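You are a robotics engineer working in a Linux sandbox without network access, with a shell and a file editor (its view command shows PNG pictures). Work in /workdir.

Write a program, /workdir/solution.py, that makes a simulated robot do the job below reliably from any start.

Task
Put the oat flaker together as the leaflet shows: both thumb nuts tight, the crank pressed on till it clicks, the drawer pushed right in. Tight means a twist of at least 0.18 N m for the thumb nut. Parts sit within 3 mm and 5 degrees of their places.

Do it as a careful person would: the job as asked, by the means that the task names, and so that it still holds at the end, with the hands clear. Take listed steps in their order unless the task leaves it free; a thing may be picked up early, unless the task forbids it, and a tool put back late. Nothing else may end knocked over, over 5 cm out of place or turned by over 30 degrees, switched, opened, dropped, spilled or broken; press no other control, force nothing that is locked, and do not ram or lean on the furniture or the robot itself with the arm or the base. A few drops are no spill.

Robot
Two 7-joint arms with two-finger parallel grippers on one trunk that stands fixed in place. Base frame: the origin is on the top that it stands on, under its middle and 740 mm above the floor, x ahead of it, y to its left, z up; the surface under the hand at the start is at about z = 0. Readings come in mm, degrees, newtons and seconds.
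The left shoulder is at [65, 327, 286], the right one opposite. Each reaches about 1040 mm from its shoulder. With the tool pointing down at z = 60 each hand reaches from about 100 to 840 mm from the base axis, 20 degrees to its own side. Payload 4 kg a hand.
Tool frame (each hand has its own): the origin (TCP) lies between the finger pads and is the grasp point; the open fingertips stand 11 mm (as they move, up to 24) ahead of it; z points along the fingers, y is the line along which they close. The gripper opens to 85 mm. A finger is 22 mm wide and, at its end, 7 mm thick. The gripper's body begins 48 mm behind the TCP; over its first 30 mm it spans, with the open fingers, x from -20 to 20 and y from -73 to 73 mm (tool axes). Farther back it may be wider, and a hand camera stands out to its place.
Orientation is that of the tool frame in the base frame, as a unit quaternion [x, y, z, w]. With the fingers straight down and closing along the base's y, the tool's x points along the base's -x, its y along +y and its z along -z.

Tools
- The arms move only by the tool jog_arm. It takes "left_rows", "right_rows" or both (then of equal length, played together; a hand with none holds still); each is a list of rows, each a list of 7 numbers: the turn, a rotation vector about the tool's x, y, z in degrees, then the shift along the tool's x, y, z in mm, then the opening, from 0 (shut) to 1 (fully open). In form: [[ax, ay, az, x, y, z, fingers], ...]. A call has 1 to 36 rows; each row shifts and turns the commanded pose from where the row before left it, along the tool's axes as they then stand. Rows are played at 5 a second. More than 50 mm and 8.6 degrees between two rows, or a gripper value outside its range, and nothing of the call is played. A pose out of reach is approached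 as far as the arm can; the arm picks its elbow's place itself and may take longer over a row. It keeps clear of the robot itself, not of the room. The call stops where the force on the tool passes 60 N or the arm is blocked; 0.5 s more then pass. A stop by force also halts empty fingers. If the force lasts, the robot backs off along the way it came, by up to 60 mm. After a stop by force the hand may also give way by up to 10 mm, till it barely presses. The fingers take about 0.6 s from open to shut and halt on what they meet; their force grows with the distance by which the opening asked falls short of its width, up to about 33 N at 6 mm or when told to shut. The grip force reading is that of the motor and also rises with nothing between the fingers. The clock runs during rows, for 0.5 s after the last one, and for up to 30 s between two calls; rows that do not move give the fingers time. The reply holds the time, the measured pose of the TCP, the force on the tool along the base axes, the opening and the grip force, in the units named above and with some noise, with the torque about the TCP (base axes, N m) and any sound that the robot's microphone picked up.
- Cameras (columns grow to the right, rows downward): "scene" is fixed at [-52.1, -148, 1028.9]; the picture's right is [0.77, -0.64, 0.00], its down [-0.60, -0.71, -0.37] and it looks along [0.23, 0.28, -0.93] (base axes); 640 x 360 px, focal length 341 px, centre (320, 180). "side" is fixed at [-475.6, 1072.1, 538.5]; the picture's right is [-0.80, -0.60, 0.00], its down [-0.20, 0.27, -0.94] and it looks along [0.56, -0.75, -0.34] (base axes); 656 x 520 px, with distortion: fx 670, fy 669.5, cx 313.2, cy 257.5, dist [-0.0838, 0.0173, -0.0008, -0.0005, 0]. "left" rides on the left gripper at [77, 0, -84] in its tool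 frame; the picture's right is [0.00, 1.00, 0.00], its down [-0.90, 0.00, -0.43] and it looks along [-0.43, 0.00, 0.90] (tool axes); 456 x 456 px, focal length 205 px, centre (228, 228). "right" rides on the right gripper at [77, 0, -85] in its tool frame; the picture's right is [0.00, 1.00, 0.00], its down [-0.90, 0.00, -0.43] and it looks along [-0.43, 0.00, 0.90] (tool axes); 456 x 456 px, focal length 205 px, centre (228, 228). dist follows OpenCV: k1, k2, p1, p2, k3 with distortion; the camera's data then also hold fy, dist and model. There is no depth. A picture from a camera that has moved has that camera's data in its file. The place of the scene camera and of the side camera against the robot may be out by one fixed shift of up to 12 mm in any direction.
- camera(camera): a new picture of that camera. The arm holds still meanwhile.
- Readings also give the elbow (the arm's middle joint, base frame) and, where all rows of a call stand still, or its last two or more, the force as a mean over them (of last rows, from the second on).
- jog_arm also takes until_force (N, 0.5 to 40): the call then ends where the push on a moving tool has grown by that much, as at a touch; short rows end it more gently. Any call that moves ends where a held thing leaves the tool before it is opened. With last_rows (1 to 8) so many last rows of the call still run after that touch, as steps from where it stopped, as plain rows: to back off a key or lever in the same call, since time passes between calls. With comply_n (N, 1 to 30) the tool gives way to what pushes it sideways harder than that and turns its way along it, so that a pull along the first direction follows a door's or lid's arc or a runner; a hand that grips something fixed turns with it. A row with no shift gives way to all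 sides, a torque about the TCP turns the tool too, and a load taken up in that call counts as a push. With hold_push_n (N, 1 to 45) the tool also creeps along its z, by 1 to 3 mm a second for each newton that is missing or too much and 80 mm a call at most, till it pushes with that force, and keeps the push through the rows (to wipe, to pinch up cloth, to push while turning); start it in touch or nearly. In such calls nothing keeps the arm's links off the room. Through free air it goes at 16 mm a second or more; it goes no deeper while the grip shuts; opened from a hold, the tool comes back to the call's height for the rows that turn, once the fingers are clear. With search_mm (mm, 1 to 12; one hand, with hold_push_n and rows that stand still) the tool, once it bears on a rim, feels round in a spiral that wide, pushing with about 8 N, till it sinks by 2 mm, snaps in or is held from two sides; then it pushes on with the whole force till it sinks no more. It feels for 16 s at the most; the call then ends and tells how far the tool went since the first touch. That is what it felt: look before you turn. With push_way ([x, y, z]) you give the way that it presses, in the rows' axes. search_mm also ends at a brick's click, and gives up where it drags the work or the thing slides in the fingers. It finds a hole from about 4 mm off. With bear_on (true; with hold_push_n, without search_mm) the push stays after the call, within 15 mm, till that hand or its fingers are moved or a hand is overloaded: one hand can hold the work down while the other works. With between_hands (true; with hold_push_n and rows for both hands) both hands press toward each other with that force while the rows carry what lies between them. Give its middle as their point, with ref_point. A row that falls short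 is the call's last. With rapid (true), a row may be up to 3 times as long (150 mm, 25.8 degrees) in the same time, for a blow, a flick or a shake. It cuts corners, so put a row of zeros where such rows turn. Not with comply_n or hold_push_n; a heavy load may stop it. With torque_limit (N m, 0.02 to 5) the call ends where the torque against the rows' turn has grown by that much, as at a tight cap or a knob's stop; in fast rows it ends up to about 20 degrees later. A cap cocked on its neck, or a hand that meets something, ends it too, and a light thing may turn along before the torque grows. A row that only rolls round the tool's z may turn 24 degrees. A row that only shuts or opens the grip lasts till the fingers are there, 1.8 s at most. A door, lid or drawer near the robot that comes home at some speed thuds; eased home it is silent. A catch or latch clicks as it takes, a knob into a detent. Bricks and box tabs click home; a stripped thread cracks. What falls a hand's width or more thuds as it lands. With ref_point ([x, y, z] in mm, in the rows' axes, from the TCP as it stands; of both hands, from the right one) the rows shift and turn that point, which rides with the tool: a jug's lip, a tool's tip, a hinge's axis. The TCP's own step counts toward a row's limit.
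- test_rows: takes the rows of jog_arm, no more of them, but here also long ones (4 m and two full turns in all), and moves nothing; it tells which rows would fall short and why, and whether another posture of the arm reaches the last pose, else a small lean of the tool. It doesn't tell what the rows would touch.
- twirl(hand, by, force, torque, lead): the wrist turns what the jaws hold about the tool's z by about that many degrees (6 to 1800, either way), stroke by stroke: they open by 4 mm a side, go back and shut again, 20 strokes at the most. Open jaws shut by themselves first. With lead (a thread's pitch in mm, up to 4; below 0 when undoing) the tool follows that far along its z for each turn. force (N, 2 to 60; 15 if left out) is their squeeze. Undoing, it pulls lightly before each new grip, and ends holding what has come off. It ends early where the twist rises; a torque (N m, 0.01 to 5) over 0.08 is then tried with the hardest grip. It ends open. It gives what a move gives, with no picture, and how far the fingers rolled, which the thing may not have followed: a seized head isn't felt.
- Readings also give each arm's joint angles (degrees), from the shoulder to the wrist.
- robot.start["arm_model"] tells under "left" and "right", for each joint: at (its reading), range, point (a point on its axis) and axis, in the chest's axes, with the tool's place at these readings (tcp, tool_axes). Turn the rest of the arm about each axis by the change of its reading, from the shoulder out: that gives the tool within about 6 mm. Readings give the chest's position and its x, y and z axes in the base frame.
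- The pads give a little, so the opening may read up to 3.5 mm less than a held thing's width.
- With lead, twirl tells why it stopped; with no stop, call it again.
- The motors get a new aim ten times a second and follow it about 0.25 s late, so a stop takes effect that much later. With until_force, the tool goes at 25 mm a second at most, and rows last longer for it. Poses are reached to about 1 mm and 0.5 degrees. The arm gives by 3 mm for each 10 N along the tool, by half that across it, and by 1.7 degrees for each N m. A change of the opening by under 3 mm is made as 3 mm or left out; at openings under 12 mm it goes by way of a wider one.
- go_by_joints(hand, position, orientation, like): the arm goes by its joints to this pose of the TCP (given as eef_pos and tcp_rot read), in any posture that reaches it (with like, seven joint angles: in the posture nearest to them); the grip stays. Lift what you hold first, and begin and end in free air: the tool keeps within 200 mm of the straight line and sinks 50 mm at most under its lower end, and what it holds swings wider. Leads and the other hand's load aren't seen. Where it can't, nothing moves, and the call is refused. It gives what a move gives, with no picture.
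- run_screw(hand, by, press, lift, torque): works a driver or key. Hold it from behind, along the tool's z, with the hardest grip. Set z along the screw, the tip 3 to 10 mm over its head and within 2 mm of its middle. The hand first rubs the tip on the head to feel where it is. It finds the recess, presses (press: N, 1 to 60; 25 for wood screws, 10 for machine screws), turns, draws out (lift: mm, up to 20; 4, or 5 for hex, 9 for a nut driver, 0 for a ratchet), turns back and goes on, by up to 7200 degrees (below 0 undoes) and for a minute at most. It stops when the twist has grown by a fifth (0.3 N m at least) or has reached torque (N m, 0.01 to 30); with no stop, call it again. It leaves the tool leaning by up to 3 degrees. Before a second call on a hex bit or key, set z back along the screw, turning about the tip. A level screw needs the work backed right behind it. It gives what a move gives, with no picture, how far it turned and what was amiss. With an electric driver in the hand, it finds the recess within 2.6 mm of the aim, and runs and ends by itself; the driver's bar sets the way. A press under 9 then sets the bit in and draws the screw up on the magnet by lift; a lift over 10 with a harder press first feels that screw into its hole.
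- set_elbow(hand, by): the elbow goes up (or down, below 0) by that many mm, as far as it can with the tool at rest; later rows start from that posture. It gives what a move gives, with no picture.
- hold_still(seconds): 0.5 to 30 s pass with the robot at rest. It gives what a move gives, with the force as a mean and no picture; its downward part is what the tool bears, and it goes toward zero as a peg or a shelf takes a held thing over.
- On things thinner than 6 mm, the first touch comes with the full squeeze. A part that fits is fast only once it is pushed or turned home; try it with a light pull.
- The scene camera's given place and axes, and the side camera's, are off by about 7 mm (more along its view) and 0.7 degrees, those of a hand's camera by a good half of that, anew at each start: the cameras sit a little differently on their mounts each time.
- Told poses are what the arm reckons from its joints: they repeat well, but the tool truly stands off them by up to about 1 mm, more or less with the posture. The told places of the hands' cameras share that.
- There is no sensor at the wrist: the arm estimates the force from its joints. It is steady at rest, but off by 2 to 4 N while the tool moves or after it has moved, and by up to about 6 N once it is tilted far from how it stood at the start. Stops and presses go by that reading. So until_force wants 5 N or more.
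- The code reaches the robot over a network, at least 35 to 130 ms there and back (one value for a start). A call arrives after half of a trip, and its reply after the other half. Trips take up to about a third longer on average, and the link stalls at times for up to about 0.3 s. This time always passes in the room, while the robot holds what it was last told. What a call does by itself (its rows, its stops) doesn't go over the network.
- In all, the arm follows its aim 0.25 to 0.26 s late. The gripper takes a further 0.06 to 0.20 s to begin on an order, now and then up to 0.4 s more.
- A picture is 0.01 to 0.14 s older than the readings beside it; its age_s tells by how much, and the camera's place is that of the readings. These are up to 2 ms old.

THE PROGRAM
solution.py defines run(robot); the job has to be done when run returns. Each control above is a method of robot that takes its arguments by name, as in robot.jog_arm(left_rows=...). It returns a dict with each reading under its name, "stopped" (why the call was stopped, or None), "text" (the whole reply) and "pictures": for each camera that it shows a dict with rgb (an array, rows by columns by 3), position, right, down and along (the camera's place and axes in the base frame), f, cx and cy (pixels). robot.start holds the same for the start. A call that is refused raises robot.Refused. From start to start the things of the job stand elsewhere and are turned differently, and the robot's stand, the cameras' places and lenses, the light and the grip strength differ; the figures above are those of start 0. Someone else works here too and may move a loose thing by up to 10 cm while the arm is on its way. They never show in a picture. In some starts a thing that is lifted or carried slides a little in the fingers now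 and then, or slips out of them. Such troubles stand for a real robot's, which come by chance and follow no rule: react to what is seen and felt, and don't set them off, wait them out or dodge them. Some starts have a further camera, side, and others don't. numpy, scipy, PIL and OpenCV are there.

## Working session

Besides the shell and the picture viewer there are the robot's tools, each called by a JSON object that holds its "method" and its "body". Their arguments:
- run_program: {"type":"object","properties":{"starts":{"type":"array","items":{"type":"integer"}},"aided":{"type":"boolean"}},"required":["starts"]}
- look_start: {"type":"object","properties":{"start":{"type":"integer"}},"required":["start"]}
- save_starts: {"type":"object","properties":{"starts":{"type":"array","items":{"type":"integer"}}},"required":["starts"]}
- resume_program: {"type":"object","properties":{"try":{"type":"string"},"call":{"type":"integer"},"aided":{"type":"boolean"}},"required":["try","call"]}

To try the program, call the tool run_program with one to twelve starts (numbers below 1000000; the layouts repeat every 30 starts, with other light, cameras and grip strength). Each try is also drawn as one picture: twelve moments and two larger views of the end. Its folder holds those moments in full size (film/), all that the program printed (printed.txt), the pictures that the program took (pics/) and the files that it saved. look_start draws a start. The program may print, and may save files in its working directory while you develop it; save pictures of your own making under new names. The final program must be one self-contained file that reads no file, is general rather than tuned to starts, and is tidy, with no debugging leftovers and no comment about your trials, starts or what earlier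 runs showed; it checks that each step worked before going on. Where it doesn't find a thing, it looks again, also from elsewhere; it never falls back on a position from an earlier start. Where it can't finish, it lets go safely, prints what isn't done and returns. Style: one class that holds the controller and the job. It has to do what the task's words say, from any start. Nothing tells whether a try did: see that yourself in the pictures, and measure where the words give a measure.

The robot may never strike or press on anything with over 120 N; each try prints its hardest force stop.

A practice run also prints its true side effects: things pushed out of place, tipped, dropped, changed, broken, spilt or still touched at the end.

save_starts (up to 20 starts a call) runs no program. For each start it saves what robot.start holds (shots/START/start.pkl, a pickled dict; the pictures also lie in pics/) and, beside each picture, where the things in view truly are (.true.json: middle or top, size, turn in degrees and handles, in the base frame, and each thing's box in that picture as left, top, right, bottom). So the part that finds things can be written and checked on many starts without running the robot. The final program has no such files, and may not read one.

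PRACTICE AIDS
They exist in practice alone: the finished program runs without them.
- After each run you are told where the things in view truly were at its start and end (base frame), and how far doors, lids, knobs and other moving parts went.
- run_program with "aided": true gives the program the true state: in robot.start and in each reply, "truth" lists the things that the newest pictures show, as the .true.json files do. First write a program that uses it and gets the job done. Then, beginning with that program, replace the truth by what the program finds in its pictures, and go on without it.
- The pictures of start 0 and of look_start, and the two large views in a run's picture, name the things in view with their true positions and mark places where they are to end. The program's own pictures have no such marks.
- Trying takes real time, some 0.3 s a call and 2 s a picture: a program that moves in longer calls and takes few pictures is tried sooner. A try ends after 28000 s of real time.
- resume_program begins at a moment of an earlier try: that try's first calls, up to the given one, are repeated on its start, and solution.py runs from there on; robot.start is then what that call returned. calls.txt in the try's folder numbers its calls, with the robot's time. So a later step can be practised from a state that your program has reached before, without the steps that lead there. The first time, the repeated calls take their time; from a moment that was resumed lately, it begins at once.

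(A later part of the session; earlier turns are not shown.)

```bash
cd /workdir && cat src/b_parts.py; cat tmp/quick.py tmp/real.py tail_dev.py tail_common.py
```

```text
# ---------------------------------------------------------------- the things of the job
# The flaker's own frame stands on the table midway between the studs: x points to the crank's
# side, y to the back.  Each part is modelled the way round that it is fitted.

CHEEK_TOP, AXLE_HEIGHT, SLOT_Y, STUD_X, STUD_TOP, BASE_TOP = 122.0, 100.0, 18.5, 42.0, 155.0, 14.0
BOARD_TOP, HUB_LENGTH = 8.0, 21.25
CRANK_END = [(58.8, 3.5), (58.8, 7), (61.7, 7), (61.7, 3.5), (77.2, 3.5)]
KNOB = ((0, -47.5, 27.5), -Y, [(0, 3.5), (10, 3.5), (10, 8.8), (19.7, 8.8)])


def frame_shape():
    front = [(-45, 14), (-22.7, 14), (-22.7, 118.7), (-24.7, 122), (-37, 122), (-45, 114)]
    back = [(51, 14), (22.7, 14), (22.7, 118.7), (24.7, 122), (39, 122), (51, 110)]
    closed = [(51, 14), (51, 110), (39, 122)]
    solids = [prism((-57, -51), closed + [(-37, 122), (-45, 114), (-45, 14)]),
              prism((51, 57), closed + [(-14.3, 122), (-14.3, 14)]),
              box((-33, 33), (45, 51), (14, 74))]
    for inner, outer, through in ((-33, -51, -51), (33, 51, 57)):
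        solids += [prism((inner, through), front), prism((inner, outer), back),
                   box((inner, outer), (-14.3, 14.3), (14, 122)),
                   box((inner, through), (-22.7, -14.3), (14, 96.3)),
                   box((inner, outer), (14.3, 22.7), (14, 96.3))]
    studs = [((x, 0, 0), Z, [(CHEEK_TOP, 4), (STUD_TOP, 4)]) for x in (-STUD_X, STUD_X)]
    return shape(solids, studs, unseen=[box((-75, 75), (-100, 60), (0, BASE_TOP))])


def roller_shape(right_end):
    profile = [(-49.3, 3.5), (-30.5, 3.5), (-30.5, 18), (30.5, 18), (30.5, 3.5)] + right_end
    return shape(turned=[((0, 0, 0), X, profile)], step=2)


def drawer_shape():
    solids = [box((-31, 31), (-47.5, 47.5), (0, 4))]
    for s in (-1, 1):
        solids += [box((26 * s, 31 * s), (-47.5, 47.5), (0, 46)), box((-31, 31), (42.5 * s, 47.5 * s), (0, 46))]
    return shape(solids, [KNOB])


def board_shape():
    solids = [box((-110, 110), (-100, 100), (0, BOARD_TOP - 0.6))]
    for s in (-1, 1):
        solids += [box((104 * s, 110 * s), (-100, 100), (0, BOARD_TOP)), box((-110, 110), (94 * s, 100 * s), (0, BOARD_TOP))]
    return shape(solids, step=8)


SHAPES = {
    "leaflet": shape([prism((-210, 210), [(-96, 0), (-95, 0), (48, 264), (47, 264)])], step=10,
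                     unseen=[prism((-190, 190), [(-82, 24), (-60, 24), (56, 236), (34, 236)]),
                             prism((-30, 30), [(-82, 0), (96, 0), (34, 236)])]),
    "rough frame": shape([box((-75, 75), (-100, 60), (0, BASE_TOP - 1)), box((-33, 33), (45, 51), (BASE_TOP, 74))]
                         + [prism((33 * s, 57 * s), [(-45, 14), (-45, 114), (-37, 122), (39, 122), (51, 110), (51, 14)])
                            for s in (-1, 1)], step=5),
    "board": board_shape(),
    "frame": frame_shape(),
    "short roller": roller_shape([(49.3, 3.5)]),
    "long roller": roller_shape(CRANK_END),
    "block": shape([box((-9, 9), (-34, 34), (0, 12)), box((-7, 7), (14.7, 22.3), (-17.5, 0)),
                    box((-7, 7), (-22.3, -14.7), (-17.5, 0))],
                   holes=[((0, 0, z), Z, 4.4) for z in (0, 12)], step=1.7),
    "cover": shape([box((-57, 57), (-26, 26), (0, 6))],
                   holes=[((x, 0, z), Z, r) for x, r in ((-STUD_X, 4.4), (0, 13.2), (STUD_X, 4.4)) for z in (0, 6)],
                   step=2),
    "nut": shape(turned=[((0, 0, 0), Z, [(0, 8), (5.2, 8), (5.2, 13.6), (16.8, 13.4)])],
                 holes=[((0, 0, z), Z, 3.9) for z in (0, 16.8)], step=1.2),
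    "hopper": shape(turned=[((0, 0, 0), Z, [(0, 12), (7.4, 12), (7.4, 18.9), (11.4, 18.9), (11.4, 16.2),
                                            (47.5, 28.6), (77.7, 29.05)])],
                    holes=[((0, 0, 77.7), Z, 27.05)], step=2),
    "crank": shape([box((17.25, HUB_LENGTH), (-6.1, 6.1), (-65.7, 0))],
                   [((0, 0, 0), X, [(0, 10.85), (HUB_LENGTH, 10.85)]),
                    ((0, 0, -60), X, [(21.6, 7), (28.3, 10.95), (60, 10.95), (64.65, 7)])],
                   holes=[((0, 0, 0), X, 4.3)], step=1.5),
    "drawer": drawer_shape(),
}

# The small details that tell a part from its look-alikes, or one of its ends from the other.
MARKS = {
    "long roller": shape(turned=[((0, 0, 0), X, CRANK_END)], step=1.5),
    "nut": shape(turned=[((0, 0, 0), Z, [(16.5, 3.9), (16.8, 3.9)])], step=1.2),
    "drawer": shape(turned=[KNOB], step=1.5),
}


def rest(axis=X, angle=0, period=360, rank=0):
    """A way to lie on a level top.  It looks the same after period degrees about the upright,
    and rank tells how often the part has to be turned over before it can be fitted."""
    return Rec(pose=spin(axis, angle), period=period, rank=rank)


RESTS = {
    "leaflet": [rest()], "board": [rest(period=180)], "rough frame": [rest()],
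    "short roller": [rest(period=180)], "long roller": [rest()], "cover": [rest(period=180)],
    "block": [rest(period=180), rest(X, 12), rest(Y, 90, rank=1), rest(X, 90, rank=1), rest(Y, 180, 180, rank=2)],
    "nut": [rest(period=1), rest(X, 90, rank=1), rest(X, 180, 1, rank=2)],
    "hopper": [rest(period=1), rest(X, 76, rank=1), rest(X, 90, rank=1), rest(X, 180, 1, rank=2)],
    "crank": [rest(X, 90), rest(X, -90)],
    "drawer": [rest(), rest(X, -90, rank=1), rest(Y, 90, rank=2), rest(Y, -90, rank=2)],
}


def corners(kind, T):
    return place(T, SHAPES[kind].corners)


def middle(kind, T):
    return place(T, (SHAPES[kind].corners.min(0) + SHAPES[kind].corners.max(0)) / 2)


def radius(kind):
    return np.linalg.norm(SHAPES[kind].corners - middle(kind, np.eye(4)), axis=1).max()


def resting(kind, lie, spot, yaw):
    """The pose of a part that lies in a given way with its middle over a spot on a level top."""
    T = spin(Z, yaw) @ lie.pose
    return shifted(T, spot - np.r_[middle(kind, T)[:2], corners(kind, T)[:, 2].min()])


# ---------------------------------------------------------------- the robot's own shape

HANDS = ("left", "right")
FULL_OPENING = 85.3


def fingertip(opening):
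    """How far the fingertips stand ahead of the TCP."""
    return np.sqrt(57.15 ** 2 - (min(opening, 85.0) / 2 - 5) ** 2) - 32.5


def gripper_solids(opening):
    """Pads, knuckles and links of both fingers, then palm, body, wrist and camera (tool frame)."""
    half, tip = opening / 2, fingertip(opening)
    solids = []
    for s in (-1, 1):
        for width, corners in (
                (11, [(half, tip), (half + 7, tip), (half + 9.5, tip - 20), (half + 12, tip - 38), (half, tip - 38)]),
                (14, [(half + 1, tip - 38), (half + 16, tip - 34), (half + 31, tip - 48), (half + 1, tip - 52)]),
                (20, [(half + 2, tip - 46), (half + 31, tip - 46), (half / 2.5 + 56, -70), (8, -84), (5, -70)])):
            solids.append(prism((-width, width), [(s * y, z) for y, z in corners]))
    return solids + [box((-20, 20), (-38, 38), (-80, -48)), box((-38, 38), (-42, 42), (-145, -72)),
                     box((-48, 75), (-48, 48), (-200, -145)), box((38, 100), (-24, 24), (-118, -74))]


def skin(solids, spacing):
    """Points all over the solids' edges and face diagonals."""
    points = []
    for corners in solids:
        for a, b in itertools.combinations(corners, 2):
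            points.append(np.linspace(a, b, int(np.linalg.norm(b - a) / spacing) + 2))
    points = np.vstack(points)
    return points[np.unique((points / (0.5 * spacing)).round(), axis=0, return_index=True)[1]]


UPPER_ARM, FOREARM, WRIST_TO_TCP = 420.8, 314.3, 309.5
SWIVELS = np.radians(np.arange(-75, 76, 7.5))
TRUNK = [((0, 0, 0), (0, 0, 150), 55), ((-30, 0, 170), (-330, 0, 950), 35)]


def zyz(R):
    """Both sets of z-y-z angles of each of several rotations."""
    first = np.arctan2(R[:, 1, 2], R[:, 0, 2])
    bend = np.arccos(np.clip(R[:, 2, 2], -1, 1))
    last = np.arctan2(R[:, 2, 1], -R[:, 2, 0])
    both = np.stack([np.c_[first, bend, last], np.c_[first + np.pi, -bend, last + np.pi]])
    return (np.degrees(both) + 180) % 360 - 180


def postures(arm, T):
    """Joint angles and elbow places that reach a tool pose, and the wrist's place."""
    wrist = T[:3, 3] - WRIST_TO_TCP * T[:3, 2]
    span = np.linalg.norm(wrist - arm.shoulder)
    if not 245 < span < UPPER_ARM + FOREARM - 12:
        return np.zeros((0, 7)), np.zeros((0, 3)), wrist
    line = (wrist - arm.shoulder) / span
    aside = unit(np.cross(Z, line))
    along = (span ** 2 + UPPER_ARM ** 2 - FOREARM ** 2) / (2 * span)
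    out = np.cos(SWIVELS)[:, None] * np.cross(line, aside) + np.sin(SWIVELS)[:, None] * aside
    elbows = arm.shoulder + along * line + np.sqrt(UPPER_ARM ** 2 - along ** 2) * out
    upper, lower = unit(elbows - arm.shoulder), unit(wrist - elbows)
    hinge = unit(np.cross(upper, lower))
    shoulder = zyz(np.stack([np.cross(hinge, upper), hinge, upper], axis=2))
    hand = zyz(np.stack([np.cross(hinge, lower), hinge, lower], axis=1) @ (T[:3, :3] * (-1, -1, 1)))
    bend = np.full((len(SWIVELS), 1), angle_between(upper[0], lower[0]))
    joints = np.vstack([np.hstack([s, bend, h]) for s in shoulder for h in hand])
    return joints * arm.signs, np.tile(elbows, (4, 1)), wrist


def line_distance(points, a, b):
    a, run = np.asarray(a, float), np.subtract(b, a)
    t = np.clip((points - a) @ run / (run @ run), 0, 1)
    return np.linalg.norm(points - a - t[..., None] * run, axis=-1)


# ---------------------------------------------------------------- ways to hold the parts

ROLLERS = ("short roller", "long roller")
LEANS = (0, -10, 10, -20, 20, -30, 30, -36, 36, -45, 45, -54, 54, -60, 60)


def pinches(kind, T):
    """Where a part can be pinched: (middle, closing axis, width, depth for the fingertips, cost)."""
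    def round_about(axis, middle, width, depth, cost=0.0, rolls=(0, -12, 12, -24, 24)):
        up = T[2, :3]
        if abs(axis @ up) > 0.8:
            first = unit(np.cross(axis, (0.0, 1.0, 0.001)))
            return [(middle, turn(axis, a) @ first, width, depth, cost) for a in range(0, 180, 15)]
        return [(middle, turn(axis, a) @ unit(np.cross(axis, up)), width, depth, cost + (a / 20) ** 2) for a in rolls]

    if kind in ROLLERS:
        return round_about(X, (0, 0, 0), 36, 8 if kind == "short roller" else 5)
    if kind == "block":
        return [((0, 0, 6), X, 18, 5, 0), ((0, 0, 6), Y, 68, 4.5, 1.5), ((0, 0, 6), Z, 12, 7, 1.5)]
    if kind == "cover":
        return [((0, 0, 3), Y, 52, 8, 0), ((0, 0, 3), Y, 52, 1.8, 2)]
    if kind == "nut":
        return round_about(Z, (0, 0, 11), 28, 6, rolls=(0,))
    if kind == "hopper":
        return round_about(Z, (0, 0, 63), 58, 12, rolls=(0,))
    if kind == "crank":
        return round_about(X, (44, 0, -60), 22, 7, rolls=(0, -12, 12))
    return [((0, -30, 32), X, 62, 10, 0)]


def grasps(kind, T):
    """Tool poses that take a part lying at T, at various leans."""
    for middle, closing, width, depth, cost in pinches(kind, T):
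        closing = T[:3, :3] @ closing
        if abs(closing[2]) > 0.45:
            continue
        down = unit(closing * closing[2] - Z)
        for y, lean in itertools.product((closing, -closing), LEANS):
            ahead = np.cross(y, down) * (1 if lean >= 0 else -1)
            c, s = np.cos(np.radians(lean)), np.sin(np.radians(abs(lean)))
            z = c * down + s * ahead
            tips = place(T, middle) + depth * down + 11 * ((c - c * c + s * s) * ahead - s * down)
            tool = pose(tips - fingertip(width) * z, np.c_[np.cross(y, z), y, z])
            hub_out_of_sight = kind == "crank" and tool[:3, 0] @ T[:3, 0] > 0
            yield Rec(tool=tool, width=width, lean=lean, opening=None,
                      cost=cost + (lean / (24 if lean < 0 else 16)) ** 2 + 8 * hub_out_of_sight)


def thumbing(crank, tool):
    """The tool pose, turned like the given one, in which one wide-open fingertip bears on the end of the hub."""
    hub = place(inv(tool) @ crank, (HUB_LENGTH, 0, 0))
    edge = (11 * np.sign(hub[0]), (FULL_OPENING / 2 + 3.5) * np.sign(hub[1]), fingertip(FULL_OPENING) - 4)
    return tool @ pose(hub - edge)


# ---------------------------------------------------------------- where the parts go

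def seat(name, kind, at, depth, way=-Z, short=0.0, lean=46.0, feel=0.0, hands=HANDS):
    """A part's place in the frame, which it enters along way over so many mm.

    short: how far before its place it is let go; lean: the most that the tool may lean there;
    feel: how widely to feel for the hole if it does not go in; hands: those that may fit it.
    """
    return Rec(name=name, kind=kind, pose=pose(at), depth=depth, way=way, short=short, lean=lean, feel=feel,
               hands=hands)


SEATS = [
    seat("short roller", "short roller", (0, SLOT_Y, AXLE_HEIGHT), 26),
    seat("long roller", "long roller", (0, -SLOT_Y, AXLE_HEIGHT), 26, short=16),
    seat("left block", "block", (-STUD_X, 0, CHEEK_TOP), 33, feel=2),
    seat("right block", "block", (STUD_X, 0, CHEEK_TOP), 33, feel=2),
    seat("cover", "cover", (0, 0, 134), 21, feel=2),
    seat("left nut", "nut", (-STUD_X, 0, 140), 16, short=7.5, feel=2),
    seat("right nut", "nut", (STUD_X, 0, 140), 16, short=7.5, feel=2),
    seat("hopper", "hopper", (0, 0, 132.6), 7.4, feel=3),
    seat("crank", "crank", (62, -SLOT_Y, AXLE_HEIGHT), 17, way=-X, feel=3, hands=("right",)),
    seat("drawer", "drawer", (0, -2.5, BASE_TOP), 90, way=Y, short=52),
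]


def variants(kind):
    """The turns of a part on its seat that are just as good, each with a cost."""
    if kind == "short roller":
        return [(spin(X, a) @ spin(Z, b), 0) for a in range(0, 360, 12) for b in (0, 180)]
    if kind == "long roller":
        return [(spin(X, a), 0) for a in range(0, 360, 12)]
    if kind == "block":
        return [(spin(Z, b), 0) for b in (0, 180)]
    if kind == "cover":
        return [(flip @ spin(Z, b), 0) for b in (0, 180) for flip in (np.eye(4), shifted(spin(X, 180), 6 * Z))]
    if kind in ("nut", "hopper"):
        return [(spin(Z, b), 0) for b in range(0, 360, 30)]
    if kind == "crank":
        return [(spin(X, a), (a / 30) ** 2 - 2.5) for a in range(-70, 71, 5)]
    return [(pose(2 * Z), 0)]
def _prep(self):
    self.things=from_truth(self.robot.start['truth'])
    for n,t in list(self.things.items()):
        t.score=0.65;self.usual_scores[t.kind]=0.6
        if t.kind=='board': self.things[BOARDS[n[0]=='h']]=self.things.pop(n)
    for h in HANDS: self.calibrate(h)
FlakerAssembly.prepare=_prep
_complete=FlakerAssembly.complete
def _c(self,seat):
    if seat.name in REAL: return _complete(self,seat)
    if seat.name in self.things: self.things['spare '+seat.name]=self.things[seat.name]
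    self.things[seat.name]=Rec(kind=seat.kind,pose=self.in_frame(seat.pose),score=0.7);self.fitted.append(seat.name)
FlakerAssembly.complete=_c
REAL=("long roller","right block","crank")
_fp=FlakerAssembly.fit_part
def _f(self,seat):
    if self.setbacks>1: raise SystemExit
    return _fp(self,seat)
FlakerAssembly.fit_part=_f
def run(robot):
    import builtins,time
    j=FlakerAssembly(robot);instrument(j);pr=builtins.print;log=open('log.txt','w');t0=time.time()
    def p(*a,**k):
        s=' '.join(map(str,a));log.write(s+'\n');log.flush()
        if s[0].isupper() or s[:3].strip().isupper() and s[2:6].isupper(): pr(f"[{j.reading['clock']:.0f}s v{j.cnt[0]}]",s[:200])
    builtins.print=p
    try: j.run()
    finally: builtins.print=pr;print('real',round(time.time()-t0),'cpu',round(time.process_time()))


import pickle,traceback
np.set_printoptions(precision=2,suppress=True,linewidth=200)
KIND={'oat flaker frame':'frame','bearing block':'block','roller cover':'cover','oat hopper':'hopper','oat drawer':'drawer','thumb nut':'nut','flaker crank':'crank','oat flaker leaflet':'leaflet','hopper board':'board','roller board':'board'}
def from_truth(truth):
    out={}
    for t in truth:
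        n=t['name']
        if 'size' not in t: continue
        T=pose(t['centre'],turn(Z,t['yaw']))
        k=KIND.get(n,n)
        if k not in SHAPES: continue
        if k=='frame': T=T@pose((0,20,-78))
        if k=='short roller': T=T@spin(Z,-90)
        if k=='long roller': T=T@spin(Z,-90)@pose((-14.3,0,0))
        if k=='block': T=T@(spin(Y,180) if t['tilt']>170 else np.eye(4))@pose((0,0,2.7))
        if k=='cover': T=T@pose((0,0,-3))
        if k=='hopper': T=T@pose((0,0,-39))
        if k=='nut': T=T@pose((0,0,-8.7))
        if k=='drawer': T=T@pose((0,10,-23))
        if k=='crank': T=T@spin(Z,5)@pose((-34.5,-29,0))@spin(X,90)
        if k in('leaflet','board'): T[2,3]=0
        name=n if k=='board' else k
        if k in('block','nut'): name=('left ' if 'left '+k not in out else 'right ')+k
        out[name]=Rec(kind=k,pose=T)
    return out
CENTRE={'frame':(0,-20,78),'long roller':(14.5,0,0),'block':(0,0,-3),'cover':(0,0,3),'hopper':(0,0,39),'nut':(0,0,8.7),'drawer':(0,-10,23),'crank':(33,0,-30)}
def instrument(j,dump=True):
    robot=j.robot;cam=robot.camera;last={}
    def camera(**k):
        r=cam(**k);new=r.get('truth') or []
        old=[t for t in last.get('truth') or [] if 'centre' in t and not any(t['name']==n['name'] and (t['name'] not in('thumb nut','bearing block') or np.linalg.norm(np.subtract(t['centre'],n['centre']))<3) for n in new if 'centre' in n)]
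        old=[t for t in old if sum(n['name']==t['name'] for n in new)<2]
        last['truth']=new+old;return r
    robot.camera=camera
    snap=j.snap;cnt=[0]
    def s2(hand,**k):
        v=snap(hand,**k);cnt[0]+=1
        if dump: pickle.dump(dict(view=vars(v)|dict(image=v.image.astype(np.uint8)),things={n:vars(t) for n,t in j.things.items()},hand=hand,held=j.arms[hand].held and vars(j.arms[hand].held),truth=last['truth'],clock=j.reading['clock'],fitted=list(j.fitted),mounts={h:a.mount for h,a in j.arms.items()},opening={h:a.opening for h,a in j.arms.items()}),open(f'v{cnt[0]:03d}.pkl','wb'))
        return v
    j.snap=s2
    def error(k,T):
        c=place(T,CENTRE.get(k,(0,0,0)))
        ts=[t for t in last.get('truth') or [] if KIND.get(t['name'],t['name'])==k and 'centre' in t]
        if not ts: return f'[v{cnt[0]}]'
        t=min(ts,key=lambda t:np.linalg.norm(c-t['centre']))
        return f"[v{cnt[0]}] err {(c-t['centre']).round(1)} tilt {angle_between(T[:3,0 if k in ROLLERS+('crank',) else 2],Z):.1f}/{t['tilt']}"
    def probe():
        s2('right');F=inv(j.things['frame'].pose)
        print('PROBE',[(place(F,t['centre']).round(1).tolist(),t['tilt']) for t in last['truth'] if t['name']=='flaker crank'])
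    j.probe=probe
    j.error=error;j.last=last;j.cnt=cnt
def restore(robot):
    import base64
    d=pickle.loads(base64.b64decode(STATE));j=FlakerAssembly(robot);j.things={n:Rec(**t) for n,t in d['things'].items()};j.fitted=d['fitted']
    for h,a in j.arms.items(): a.mount=d['mounts'][h];a.opening=d.get('opening',{}).get(h,j.width(h))
    if d['held']: j.arms[d['hand']].held=Rec(**d['held']);j.arms[d['hand']].opening=0
    instrument(j);j.last['truth']=robot.start.get('truth');return j
```

```bash
cd /workdir && cat src/f_job.py src/a_geo.py
```

```text
# ---------------------------------------------------------------- the controller and the job

class Trouble(Exception):
    """A step did not work out."""


POINTING_DOWN = np.diag([-1.0, 1.0, -1.0])
CAMERA_PLACE, CAMERA_LEAN = (77, 0, -84), 25.5
SURVEY = [(220, 270, 480, 0, 60), (220, 400, 400, 20, 25), (480, 100, 400, 90, 25), (400, 300, 400, 150, 25),
          (220, 130, 400, 190, 25), (340, 440, 400, 270, 25)]
REACH_LOW, REACH_HIGH = (-60, -600), (740, 660)
BOARDS = ("one board", "other board")
KINDS = {seat.name: seat.kind for seat in SEATS} | dict.fromkeys(BOARDS, "board")
SEARCH_ORDER = (*BOARDS, "drawer", "hopper", "cover", "long roller", "short roller", "crank",
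                "left block", "right block", "left nut", "right nut")
FLOORS = {"board": (0,), "cover": (0, 8, 18), "short roller": (0, 9), "long roller": (0, 9)}
FRAME_FLOORS = (BASE_TOP, 82, 106, 118, 122, 134, 140)
PITCH, NUT_TORQUE = 1.25, 0.3
TOLERANCE = 2.5
JOINT_ROOM = np.array([168, 120, 168, 143, 168, 112, 168])


class FlakerAssembly:
    def __init__(self, robot):
        self.robot = robot
        self.reading = robot.start
        self.things = {}
        self.arms = {hand: self.make_arm(hand) for hand in HANDS}
        self.skins = {}
        self.fitted = []
        self.usual_scores = {}
        self.failed_grasps = []
        self.setbacks = 0
        self.clicked = False
        self.hand = "left"

    def make_arm(self, hand):
        model = self.robot.start["arm_model"][hand]
        sign = np.sign(model["axis"][0][2])
        chest = np.array(self.robot.start["chest position"])
        return Rec(hand=hand, side=1 if hand == "left" else -1, shoulder=chest + model["point"][0] * (X + Y),
                   signs=np.array([sign, 1, -sign, 1, -sign, 1, -sign]), aim=self.tool(hand),
                   opening=FULL_OPENING, mount=np.eye(4), held=None, parked=False)

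    # ------------------------------------------------------------ readings and plain moves

    def tool(self, hand):
        return pose(self.reading[hand + "_eef_pos"], Rotation.from_quat(self.reading[hand + "_tcp_rot"]).as_matrix())

    def joints(self, hand):
        return np.array(self.reading[hand + "_joint angles"])

    def width(self, hand):
        return self.reading[hand + "_grip_width"]

    def force(self, hand):
        return np.array(self.reading[hand + "_force"])

    def other(self, hand):
        return HANDS[hand == "left"]

    def call(self, control, **arguments):
        try:
            self.reading = getattr(self.robot, control)(**arguments)
        except self.robot.Refused as refusal:
            raise Trouble(str(refusal)) from refusal
        heard = [line for line in self.reading["text"].splitlines() if line.startswith("heard")]
        self.clicked |= any("snap" in line or "click" in line for line in heard)
        if heard: print("  sound", heard, self.reading.get("heard"))  # DEV
        return self.reading["stopped"]

    def rows(self, hand, path):
        """The rows that lead the commanded pose along a path."""
        arm = self.arms[hand]
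        steps = [inv(a) @ b for a, b in zip([arm.aim] + path, path)]
        fingers = float(np.clip(arm.opening / FULL_OPENING, 0, 1))
        return [[*rotvec(s[:3, :3]).tolist(), *s[:3, 3].tolist(), fingers] for s in steps]

    def follow(self, hand, path, **options):
        """Plays a path of poses; returns why it was stopped, if it was."""
        arm = self.arms[hand]
        arm.parked = False
        for first in range(0, len(path), 36):
            piece = path[first:first + 36]
            stopped = self.call("jog_arm", **{hand + "_rows": self.rows(hand, piece)}, **options)
            here = self.tool(hand)
            if stopped and "on the row's line" in stopped:
                passed = [T for a, b in zip([arm.aim] + piece, piece) for T in between(a, b, 0.25, 0.25)]
                arm.aim = min(passed, key=lambda T: sum(apart(T, here)))
            else:
                arm.aim = piece[-1]
            shift, twist = apart(arm.aim, here)
            if shift > 2.5 or twist > 1.5 or "hold_push_n" in options:
                arm.aim = here
            elif not options:
                arm.aim = nudged(arm.aim, 0.15 * gap(arm.aim, here))
            self.check_grip(hand)
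            if stopped and "left the tool" in stopped:
                return self.follow(hand, path[first + int(np.argmin([sum(apart(T, here)) for T in piece])):], **options)
            if stopped:
                return stopped
        return None

    def check_grip(self, hand):
        """Keeps track of a held part, and tells if it is gone."""
        arm = self.arms[hand]
        if arm.held:
            name = arm.held.name
            self.things[name].pose = self.tool(hand) @ arm.held.grip
            if "left the tool" in (self.reading["stopped"] or "") or self.width(hand) < 0.5 * arm.held.width:
                arm.held = None
                raise Trouble(f"the {name} slipped out of the fingers")

    def glide(self, hand, goal, step=30.0, **options):
        """Moves in a straight line."""
        return self.follow(hand, between(self.arms[hand].aim, goal, step, min(8.0, step)), **options)

    def set_fingers(self, hand, opening):
        self.arms[hand].opening = min(opening, FULL_OPENING)
        self.follow(hand, [self.arms[hand].aim] * 3)

    def reaches(self, hand, path):
        rows = self.rows(hand, path[::-1][::len(path) // 36 + 1][::-1])
        answer = self.robot.test_rows(**{hand + "_rows": rows})["text"]
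        if "fall short" in answer: print("  reach", hand, path[-1][:3, 3], path[-1][:3, 2], len(rows), answer)  # DEV
        return "fall short" not in answer

    # ------------------------------------------------------------ room to move

    def posture(self, hand, T):
        """The easiest joint angles for a tool pose and their cost, or None."""
        arm = self.arms[hand]
        joints, elbows, wrist = postures(arm, T)
        if not len(joints) or (abs(wrist[1]) > 620 and wrist[2] < 260):
            return None
        cost = (np.maximum(abs(joints) - (JOINT_ROOM - (40, 30, 40, 12, 40, 20, 40)), 0)
                / (25, 20, 25, 8, 25, 15, 25)) ** 2
        cost = cost.sum(1) + (np.tile(SWIVELS, 4) / 0.6) ** 2 + (joints[:, 2] / 110) ** 2 + (joints[:, 4] / 110) ** 2
        cost += (np.maximum(55 - joints[:, 3], 0) / 12) ** 2
        cost[(abs(joints) > JOINT_ROOM).any(1)] = np.inf
        t = np.linspace(0, 1, 6)[:, None, None]
        hand_points = np.vstack([np.linspace(wrist, T[:3, 3] - 50 * T[:3, 2], 6), place(T, (50, 0, -95))])
        links = np.concatenate([elbows + t * (wrist - elbows), np.repeat(hand_points[:, None], len(elbows), 1)])
        posts = TRUNK + [(a.shoulder * (X + Y), a.shoulder, 55) for a in self.arms.values()]
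        spare = np.min([line_distance(links, a, b).min(0) - width for a, b, width in posts], 0) - 57
        cost += np.where(spare > 0, (np.maximum(25 - spare, 0) / 12) ** 2, np.inf)
        best = np.argmin(cost)
        return Rec(joints=joints[best], cost=cost[best]) if np.isfinite(cost[best]) else None

    def hand_points(self, opening):
        key = int(round(opening))
        if key not in self.skins:
            solids = gripper_solids(key)
            wrist = np.vstack([circle(-z * Z, Z, 48, 12)[0] for z in range(200, 360, 20)])
            self.skins[key] = np.vstack([skin(solids[:6], 7), skin(solids[6:], 16), wrist])
        return self.skins[key]

    def room(self, points, ignore=(), extra=()):
        """The least distance of some points from the table and the known things."""
        points = points.reshape(-1, 3)
        least = points[:, 2].min()
        for thing in [t for name, t in self.things.items() if name not in ignore] + list(extra):
            form = SHAPES[thing.kind]
            local = place(inv(thing.pose), points)
            near = ((local > form.corners.min(0) - 25) & (local < form.corners.max(0) + 25)).all(1)
            if near.any():
                least = min(least, clearance(form.body, local[near]).min())
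        for arm in self.arms.values():
            least = min(least, line_distance(points, arm.shoulder * (X + Y), arm.shoulder).min() - 50)
        return min(least, 25.0)

    def hand_room(self, poses, opening, ignore=(), extra=()):
        points = self.hand_points(opening)
        return self.room(np.array([place(T, points) for T in poses]), ignore, extra)

    def rise_over_loose_things(self, points, ignore):
        """How far some points must rise to pass over the loose things, even ones that were shifted unseen."""
        rise = 40 - points[:, 2].min()
        for name in {seat.name for seat in SEATS} & set(self.things) - set(self.fitted) - set(ignore):
            corners = place(self.things[name].pose, SHAPES[self.things[name].kind].corners)
            near = np.linalg.norm((points - corners.mean(0))[:, :2], axis=1) < 130
            if near.any():
                rise = max(rise, corners[:, 2].max() + 10 - points[near, 2].min())
        return rise

    def route(self, hand, goal, swing):
        """A path to the goal that keeps as low over the things as is safe, or None."""
        arm = self.arms[hand]
        points, ignore = self.hand_points(self.width(hand)), ()
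        if arm.held:
            ignore = (arm.held.name,)
            points = np.vstack([points, place(arm.held.grip, SHAPES[self.things[arm.held.name].kind].points[::3])])
        ends = [(T, self.room(place(T, points), ignore)) for T in (arm.aim, goal)]
        line, heights = sweep(arm.aim, goal, swing), []
        for T in line:
            need = min(16, *(room - 1.5 + 0.3 * np.linalg.norm((T - end)[:2, 3]) for end, room in ends))
            lowest = min(arm.aim[2, 3], goal[2, 3]) if arm.held else T[2, 3]
            if len(line) > 3:
                lowest = max(lowest, T[2, 3] + self.rise_over_loose_things(place(T, points), ignore))
            clear = (h for h in np.arange(lowest, max(lowest + 60, 420), 12)
                     if self.room(place(raised(T, h), points), ignore) >= need and self.posture(hand, raised(T, h)))
            heights.append(next(clear, None))
            if heights[-1] is None:
                return None
        if any(h > T[2, 3] + 1 for h, T in zip(heights, line)) or arm.held:
            heights = np.r_[heights[0], heights, heights[-1]]
            heights = np.max([heights[:-2], heights[1:-1], heights[2:]], 0)
            heights[0], heights[-1] = max(heights[0], arm.aim[2, 3]), max(heights[-1], goal[2, 3])
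            heights = np.minimum(np.maximum.accumulate(heights), np.maximum.accumulate(heights[::-1])[::-1])
        stops = [arm.aim] + [raised(T, h) for T, h in zip(line, heights)] + [goal]
        return [T for a, b in zip(stops, stops[1:]) if sum(apart(a, b)) > 0.01 for T in between(a, b, 32, 8.3)] or [goal]

    def travel(self, hand, goal):
        """Brings the hand to a pose in free air."""
        arm = self.arms[hand]
        plan = self.posture(hand, goal)
        if plan is None:
            raise Trouble("a pose is out of reach")
        change = (plan.joints - self.joints(hand)) * arm.signs
        if arm.held or abs(change[[0, 2, 4]]).max() < 110:
            path = self.route(hand, goal, change[::2] @ (1, 1, -1, -1))
            if path and self.reaches(hand, path):
                self.arrive(hand, path)
                if arm.held or abs(plan.joints - self.joints(hand)).max() < 75:
                    return
        if arm.held: print("  gbj held", hand, self.joints(hand), plan.joints)  # DEV
        self.go_by_joints(hand, goal)

    def arrive(self, hand, path):
        stopped = self.follow(hand, path)
        if stopped:
            raise Trouble(stopped)
        shift, twist = apart(self.tool(hand), path[-1])
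        if shift > 6 or twist > 3:
            raise Trouble(f"the {hand} hand fell short of a pose")

    def go_by_joints(self, hand, goal):
        """Rises, changes the arm's posture high over the table, and comes down to the goal."""
        arm = self.arms[hand]
        if arm.aim[2, 3] < 330:
            self.glide(hand, shifted(arm.aim, (340 - arm.aim[2, 3]) * Z))
        reason = "no posture found"
        inward = unit((arm.shoulder - goal[:3, 3]) * (X + Y))
        for back, height in itertools.product((0, 100, 200, -100), (380, 330)):
            above = shifted(raised(goal, max(height, goal[2, 3])), back * inward)
            plan = self.posture(hand, above)
            if plan is None:
                continue
            try:
                stopped = self.call("go_by_joints", hand=hand, position=above[:3, 3].tolist(), like=plan.joints.tolist(),
                                    orientation=Rotation.from_matrix(above[:3, :3]).as_quat().tolist())
            except Trouble as refusal:
                reason = str(refusal)
                continue
            arm.parked = False
            arm.aim = self.tool(hand) if stopped else above
            self.check_grip(hand)
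            if stopped:
                raise Trouble(stopped)
            path = self.route(hand, goal, 0)
            if not (path and self.reaches(hand, path)):
                raise Trouble("the way down is out of reach")
            return self.arrive(hand, path)
        raise Trouble(reason)

    def park(self, hand):
        arm = self.arms[hand]
        if not arm.parked:
            self.travel(hand, pose((280, 580 * arm.side, 400), turn(Z, 110 * arm.side) @ POINTING_DOWN))
            arm.parked = True

    def use(self, hand):
        """Makes a hand the working one and gets the other out of its way."""
        self.hand = hand
        self.park(self.other(hand))
        return self.arms[hand]

    def open_wide(self, hand):
        if self.arms[hand].opening < FULL_OPENING and not self.arms[hand].held:
            self.set_fingers(hand, FULL_OPENING)

"""Puts the oat flaker together: rollers, bearing blocks, cover, nuts, hopper, crank, drawer.

Lengths are in mm and angles in degrees.  A pose is a 4 x 4 matrix in the base frame.
"""
import itertools
from types import SimpleNamespace as Rec

import cv2
import numpy as np
from numpy.linalg import inv
from scipy.spatial import ConvexHull
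from scipy.spatial.transform import Rotation

X, Y, Z = np.eye(3)


# ---------------------------------------------------------------- poses

def unit(v):
    return v / (np.linalg.norm(v, axis=-1, keepdims=True) + 1e-12)


def turn(axis, angle):
    return cv2.Rodrigues(np.radians(angle) * np.asarray(axis, float))[0]


def pose(p=(0, 0, 0), R=None):
    T = np.eye(4)
    T[:3, 3] = p
    if R is not None:
        T[:3, :3] = R
    return T


def spin(axis, angle):
    return pose(R=turn(axis, angle))


def place(T, points):
    return np.asarray(points, float) @ T[:3, :3].T + T[:3, 3]


def shifted(T, by):
    return pose(T[:3, 3] + by, T[:3, :3])


def rotvec(R):
    return Rotation.from_matrix(R).as_rotvec(degrees=True)


def gap(A, B):
    """Shift and turn (base axes) that take pose A to pose B."""
    return np.r_[B[:3, 3] - A[:3, 3], rotvec(B[:3, :3] @ A[:3, :3].T)]


def nudged(T, step):
    return pose(T[:3, 3] + step[:3], turn(step[3:6], 1) @ T[:3, :3])


def apart(A, B):
    step = gap(A, B)
    return np.linalg.norm(step[:3]), np.linalg.norm(step[3:])


def between(A, B, step, twist):
    """Poses on the straight way from A to B, at most so many mm and degrees apart."""
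    move = gap(A, B)
    count = int(max(np.linalg.norm(move[:3]) / step, np.linalg.norm(move[3:]) / twist)) + 1
    return [nudged(A, move * (i + 1) / count) for i in range(count)]


def sweep(A, B, swing):
    """Poses from A to B, both included, turning about the upright the way round nearest to swing."""
    whole = B[:3, :3] @ A[:3, :3].T
    yaw = np.degrees(np.arctan2(whole[1, 0] - whole[0, 1], whole[0, 0] + whole[1, 1]))
    yaw += 360 * round((swing - yaw) / 360)
    move = gap(A, pose(B[:3, 3], turn(Z, -yaw) @ B[:3, :3]))
    count = int(max(np.linalg.norm(move[:3]) / 24, (abs(yaw) + np.linalg.norm(move[3:])) / 8)) + 1
    return [nudged(nudged(A, move * t), np.r_[0, 0, 0, 0, 0, yaw * t]) for t in np.linspace(0, 1, count + 1)]


def raised(T, height):
    return shifted(T, (height - T[2, 3]) * Z)


def heading(v):
    return np.degrees(np.arctan2(v[1], v[0]))


def angle_between(a, b):
    return np.degrees(np.arccos(np.clip(unit(a) @ unit(b), -1, 1)))


# ---------------------------------------------------------------- shapes

def box(xs, ys, zs):
    return np.array(list(itertools.product(xs, ys, zs)), float)


def prism(xs, outline_yz):
    return np.array([(x, y, z) for x in xs for y, z in outline_yz], float)


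def circle(centre, axis, radius, count):
    """Points and tangents of a circle."""
    a = unit(np.cross(axis, (0.0, 1.0, 0.001)))
    b = np.cross(axis, a)
    t = np.linspace(0, 2 * np.pi, count, endpoint=False)[:, None]
    return centre + radius * (np.cos(t) * a + np.sin(t) * b), np.cos(t) * b - np.sin(t) * a


def faces(corners):
    planes = ConvexHull(corners).equations
    return planes[np.sort(np.unique(planes.round(2) + 0.0, axis=0, return_index=True)[1])]


def convex_set(solids):
    planes = [faces(s) for s in solids]
    return Rec(planes=np.vstack(planes).astype(np.float32),
               first=np.cumsum([0] + [len(p) for p in planes[:-1]]))


def clearance(body, points):
    """About how far each point lies outside a set of convex solids; below 0 is inside."""
    side = points.astype(np.float32) @ body.planes[:, :3].T + body.planes[:, 3]
    return np.maximum.reduceat(side, body.first, axis=-1).min(-1)


def hidden(body, points, eye, shrink=0.05):
    """Which points a set of convex solids hides from the eye."""
    normals, offsets = body.planes[:, :3].T, body.planes[:, 3] + np.float32(shrink)
    near = points.astype(np.float32) @ normals + offsets
    fall = near - (eye.astype(np.float32) @ normals + offsets)
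    t = near / np.where(abs(fall) < 1e-6, np.float32(1e-6), fall)
    enter = np.maximum.reduceat(np.where(fall > -1e-6, t, 0), body.first, axis=1)
    leave = np.minimum.reduceat(np.where(fall > -1e-6, 1, t), body.first, axis=1)
    return (np.maximum(enter, 0) < np.minimum(leave, 1)).any(1)


def shape(solids=(), turned=(), holes=(), unseen=(), step=2.5):
    """A part made of convex solids and turned bodies (origin, axis, [(along, radius), ...]).

    holes are rims (centre, axis, radius); unseen solids hide things but give no edges.
    """
    points, tangents, cones = [], [], []
    for corners in solids:
        planes = faces(corners)
        on = abs(corners @ planes[:, :3].T + planes[:, 3]) < 0.02
        for i, j in itertools.combinations(range(len(corners)), 2):
            if (on[i] & on[j]).sum() >= 2:
                run = corners[j] - corners[i]
                count = int(np.linalg.norm(run) / step + 0.63) or 1
                points.append(corners[i] + (np.arange(count)[:, None] + 0.5) / count * run)
                tangents.append(np.tile(unit(run), (count, 1)))
    drums, bends = [], []
    rims = list(holes)
    for origin, axis, profile in turned:
        slopes = unit(np.diff([(profile[0][0], 0), *profile, (profile[-1][0], 0)], axis=0))
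        for (s, r), before, after in zip(profile, slopes, slopes[1:]):
            centre = np.add(origin, s * axis)
            if before @ after < 0.62:
                rims.append((centre, axis, r))
            else:
                p, t = circle(centre, axis, r, int(6.3 * r / step))
                bends.append((p, t, *(along * unit(p - centre) - out * axis for along, out in (before, after))))
        for (s0, r0), (s1, r1) in zip(profile, profile[1:]):
            if abs(s1 - s0) > 0.2:
                ends = np.add(origin, s0 * axis), np.add(origin, s1 * axis)
                cones.append((ends[0], ends[1], r0, r1))
                drums.append(np.vstack([circle(ends[0], axis, r0, 16)[0],
                                        circle(ends[1], axis, r1, 16)[0]]))
    body = convex_set([*solids, *drums, *unseen])
    if points:
        p, t = np.vstack(points), np.vstack(tangents)
        a = unit(np.cross(t, (0.31, 0.53, 0.79)))
        w = np.linspace(0, 2 * np.pi, 24, endpoint=False)[:, None, None]
        around = p + 0.3 * (np.cos(w) * a + np.sin(w) * np.cross(t, a))
        filled = (clearance(body, around) < 0).sum(0)
        crease = (abs(filled - 12) > 1) & (filled < 23)
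        points, tangents = [p[crease]], [t[crease]]
    for centre, axis, radius in rims:
        p, t = circle(np.asarray(centre, float), axis, radius, max(14, int(6.3 * radius / step)))
        points.append(p)
        tangents.append(t)
    return Rec(body=body, points=np.vstack(points), tangents=np.vstack(tangents), cones=cones, bends=bends,
               corners=np.vstack([*solids, *drums, *unseen]), step=step)


def outline(form, eye):
    """The points and tangents of the edges and contours seen from the eye (part's frame)."""
    points, tangents = [form.points], [form.tangents]
    for p, t, one_side, other_side in form.bends:
        contour = ((eye - p) * one_side).sum(1) * ((eye - p) * other_side).sum(1) < 0
        points.append(p[contour])
        tangents.append(t[contour])
    for a, b, r0, r1 in form.cones:
        length = np.linalg.norm(b - a)
        axis = (b - a) / length
        along = (eye - a) @ axis
        out = eye - a - along * axis
        cosine = (r0 + (r1 - r0) * along / length) / (np.linalg.norm(out) + 1e-9)
        count = int(length / form.step + 0.13)
        if abs(cosine) < 0.97 and count:
            for side in (-1, 1):
                way = cosine * unit(out) + side * np.sqrt(1 - cosine ** 2) * np.cross(axis, unit(out))
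                run = b + r1 * way - a - r0 * way
                points.append(a + r0 * way + (np.arange(count)[:, None] + 0.5) / count * run)
                tangents.append(np.tile(unit(run), (count, 1)))
    points, tangents = np.vstack(points), np.vstack(tangents)
    seen = ~hidden(form.body, points, eye)
    return points[seen], tangents[seen]
```

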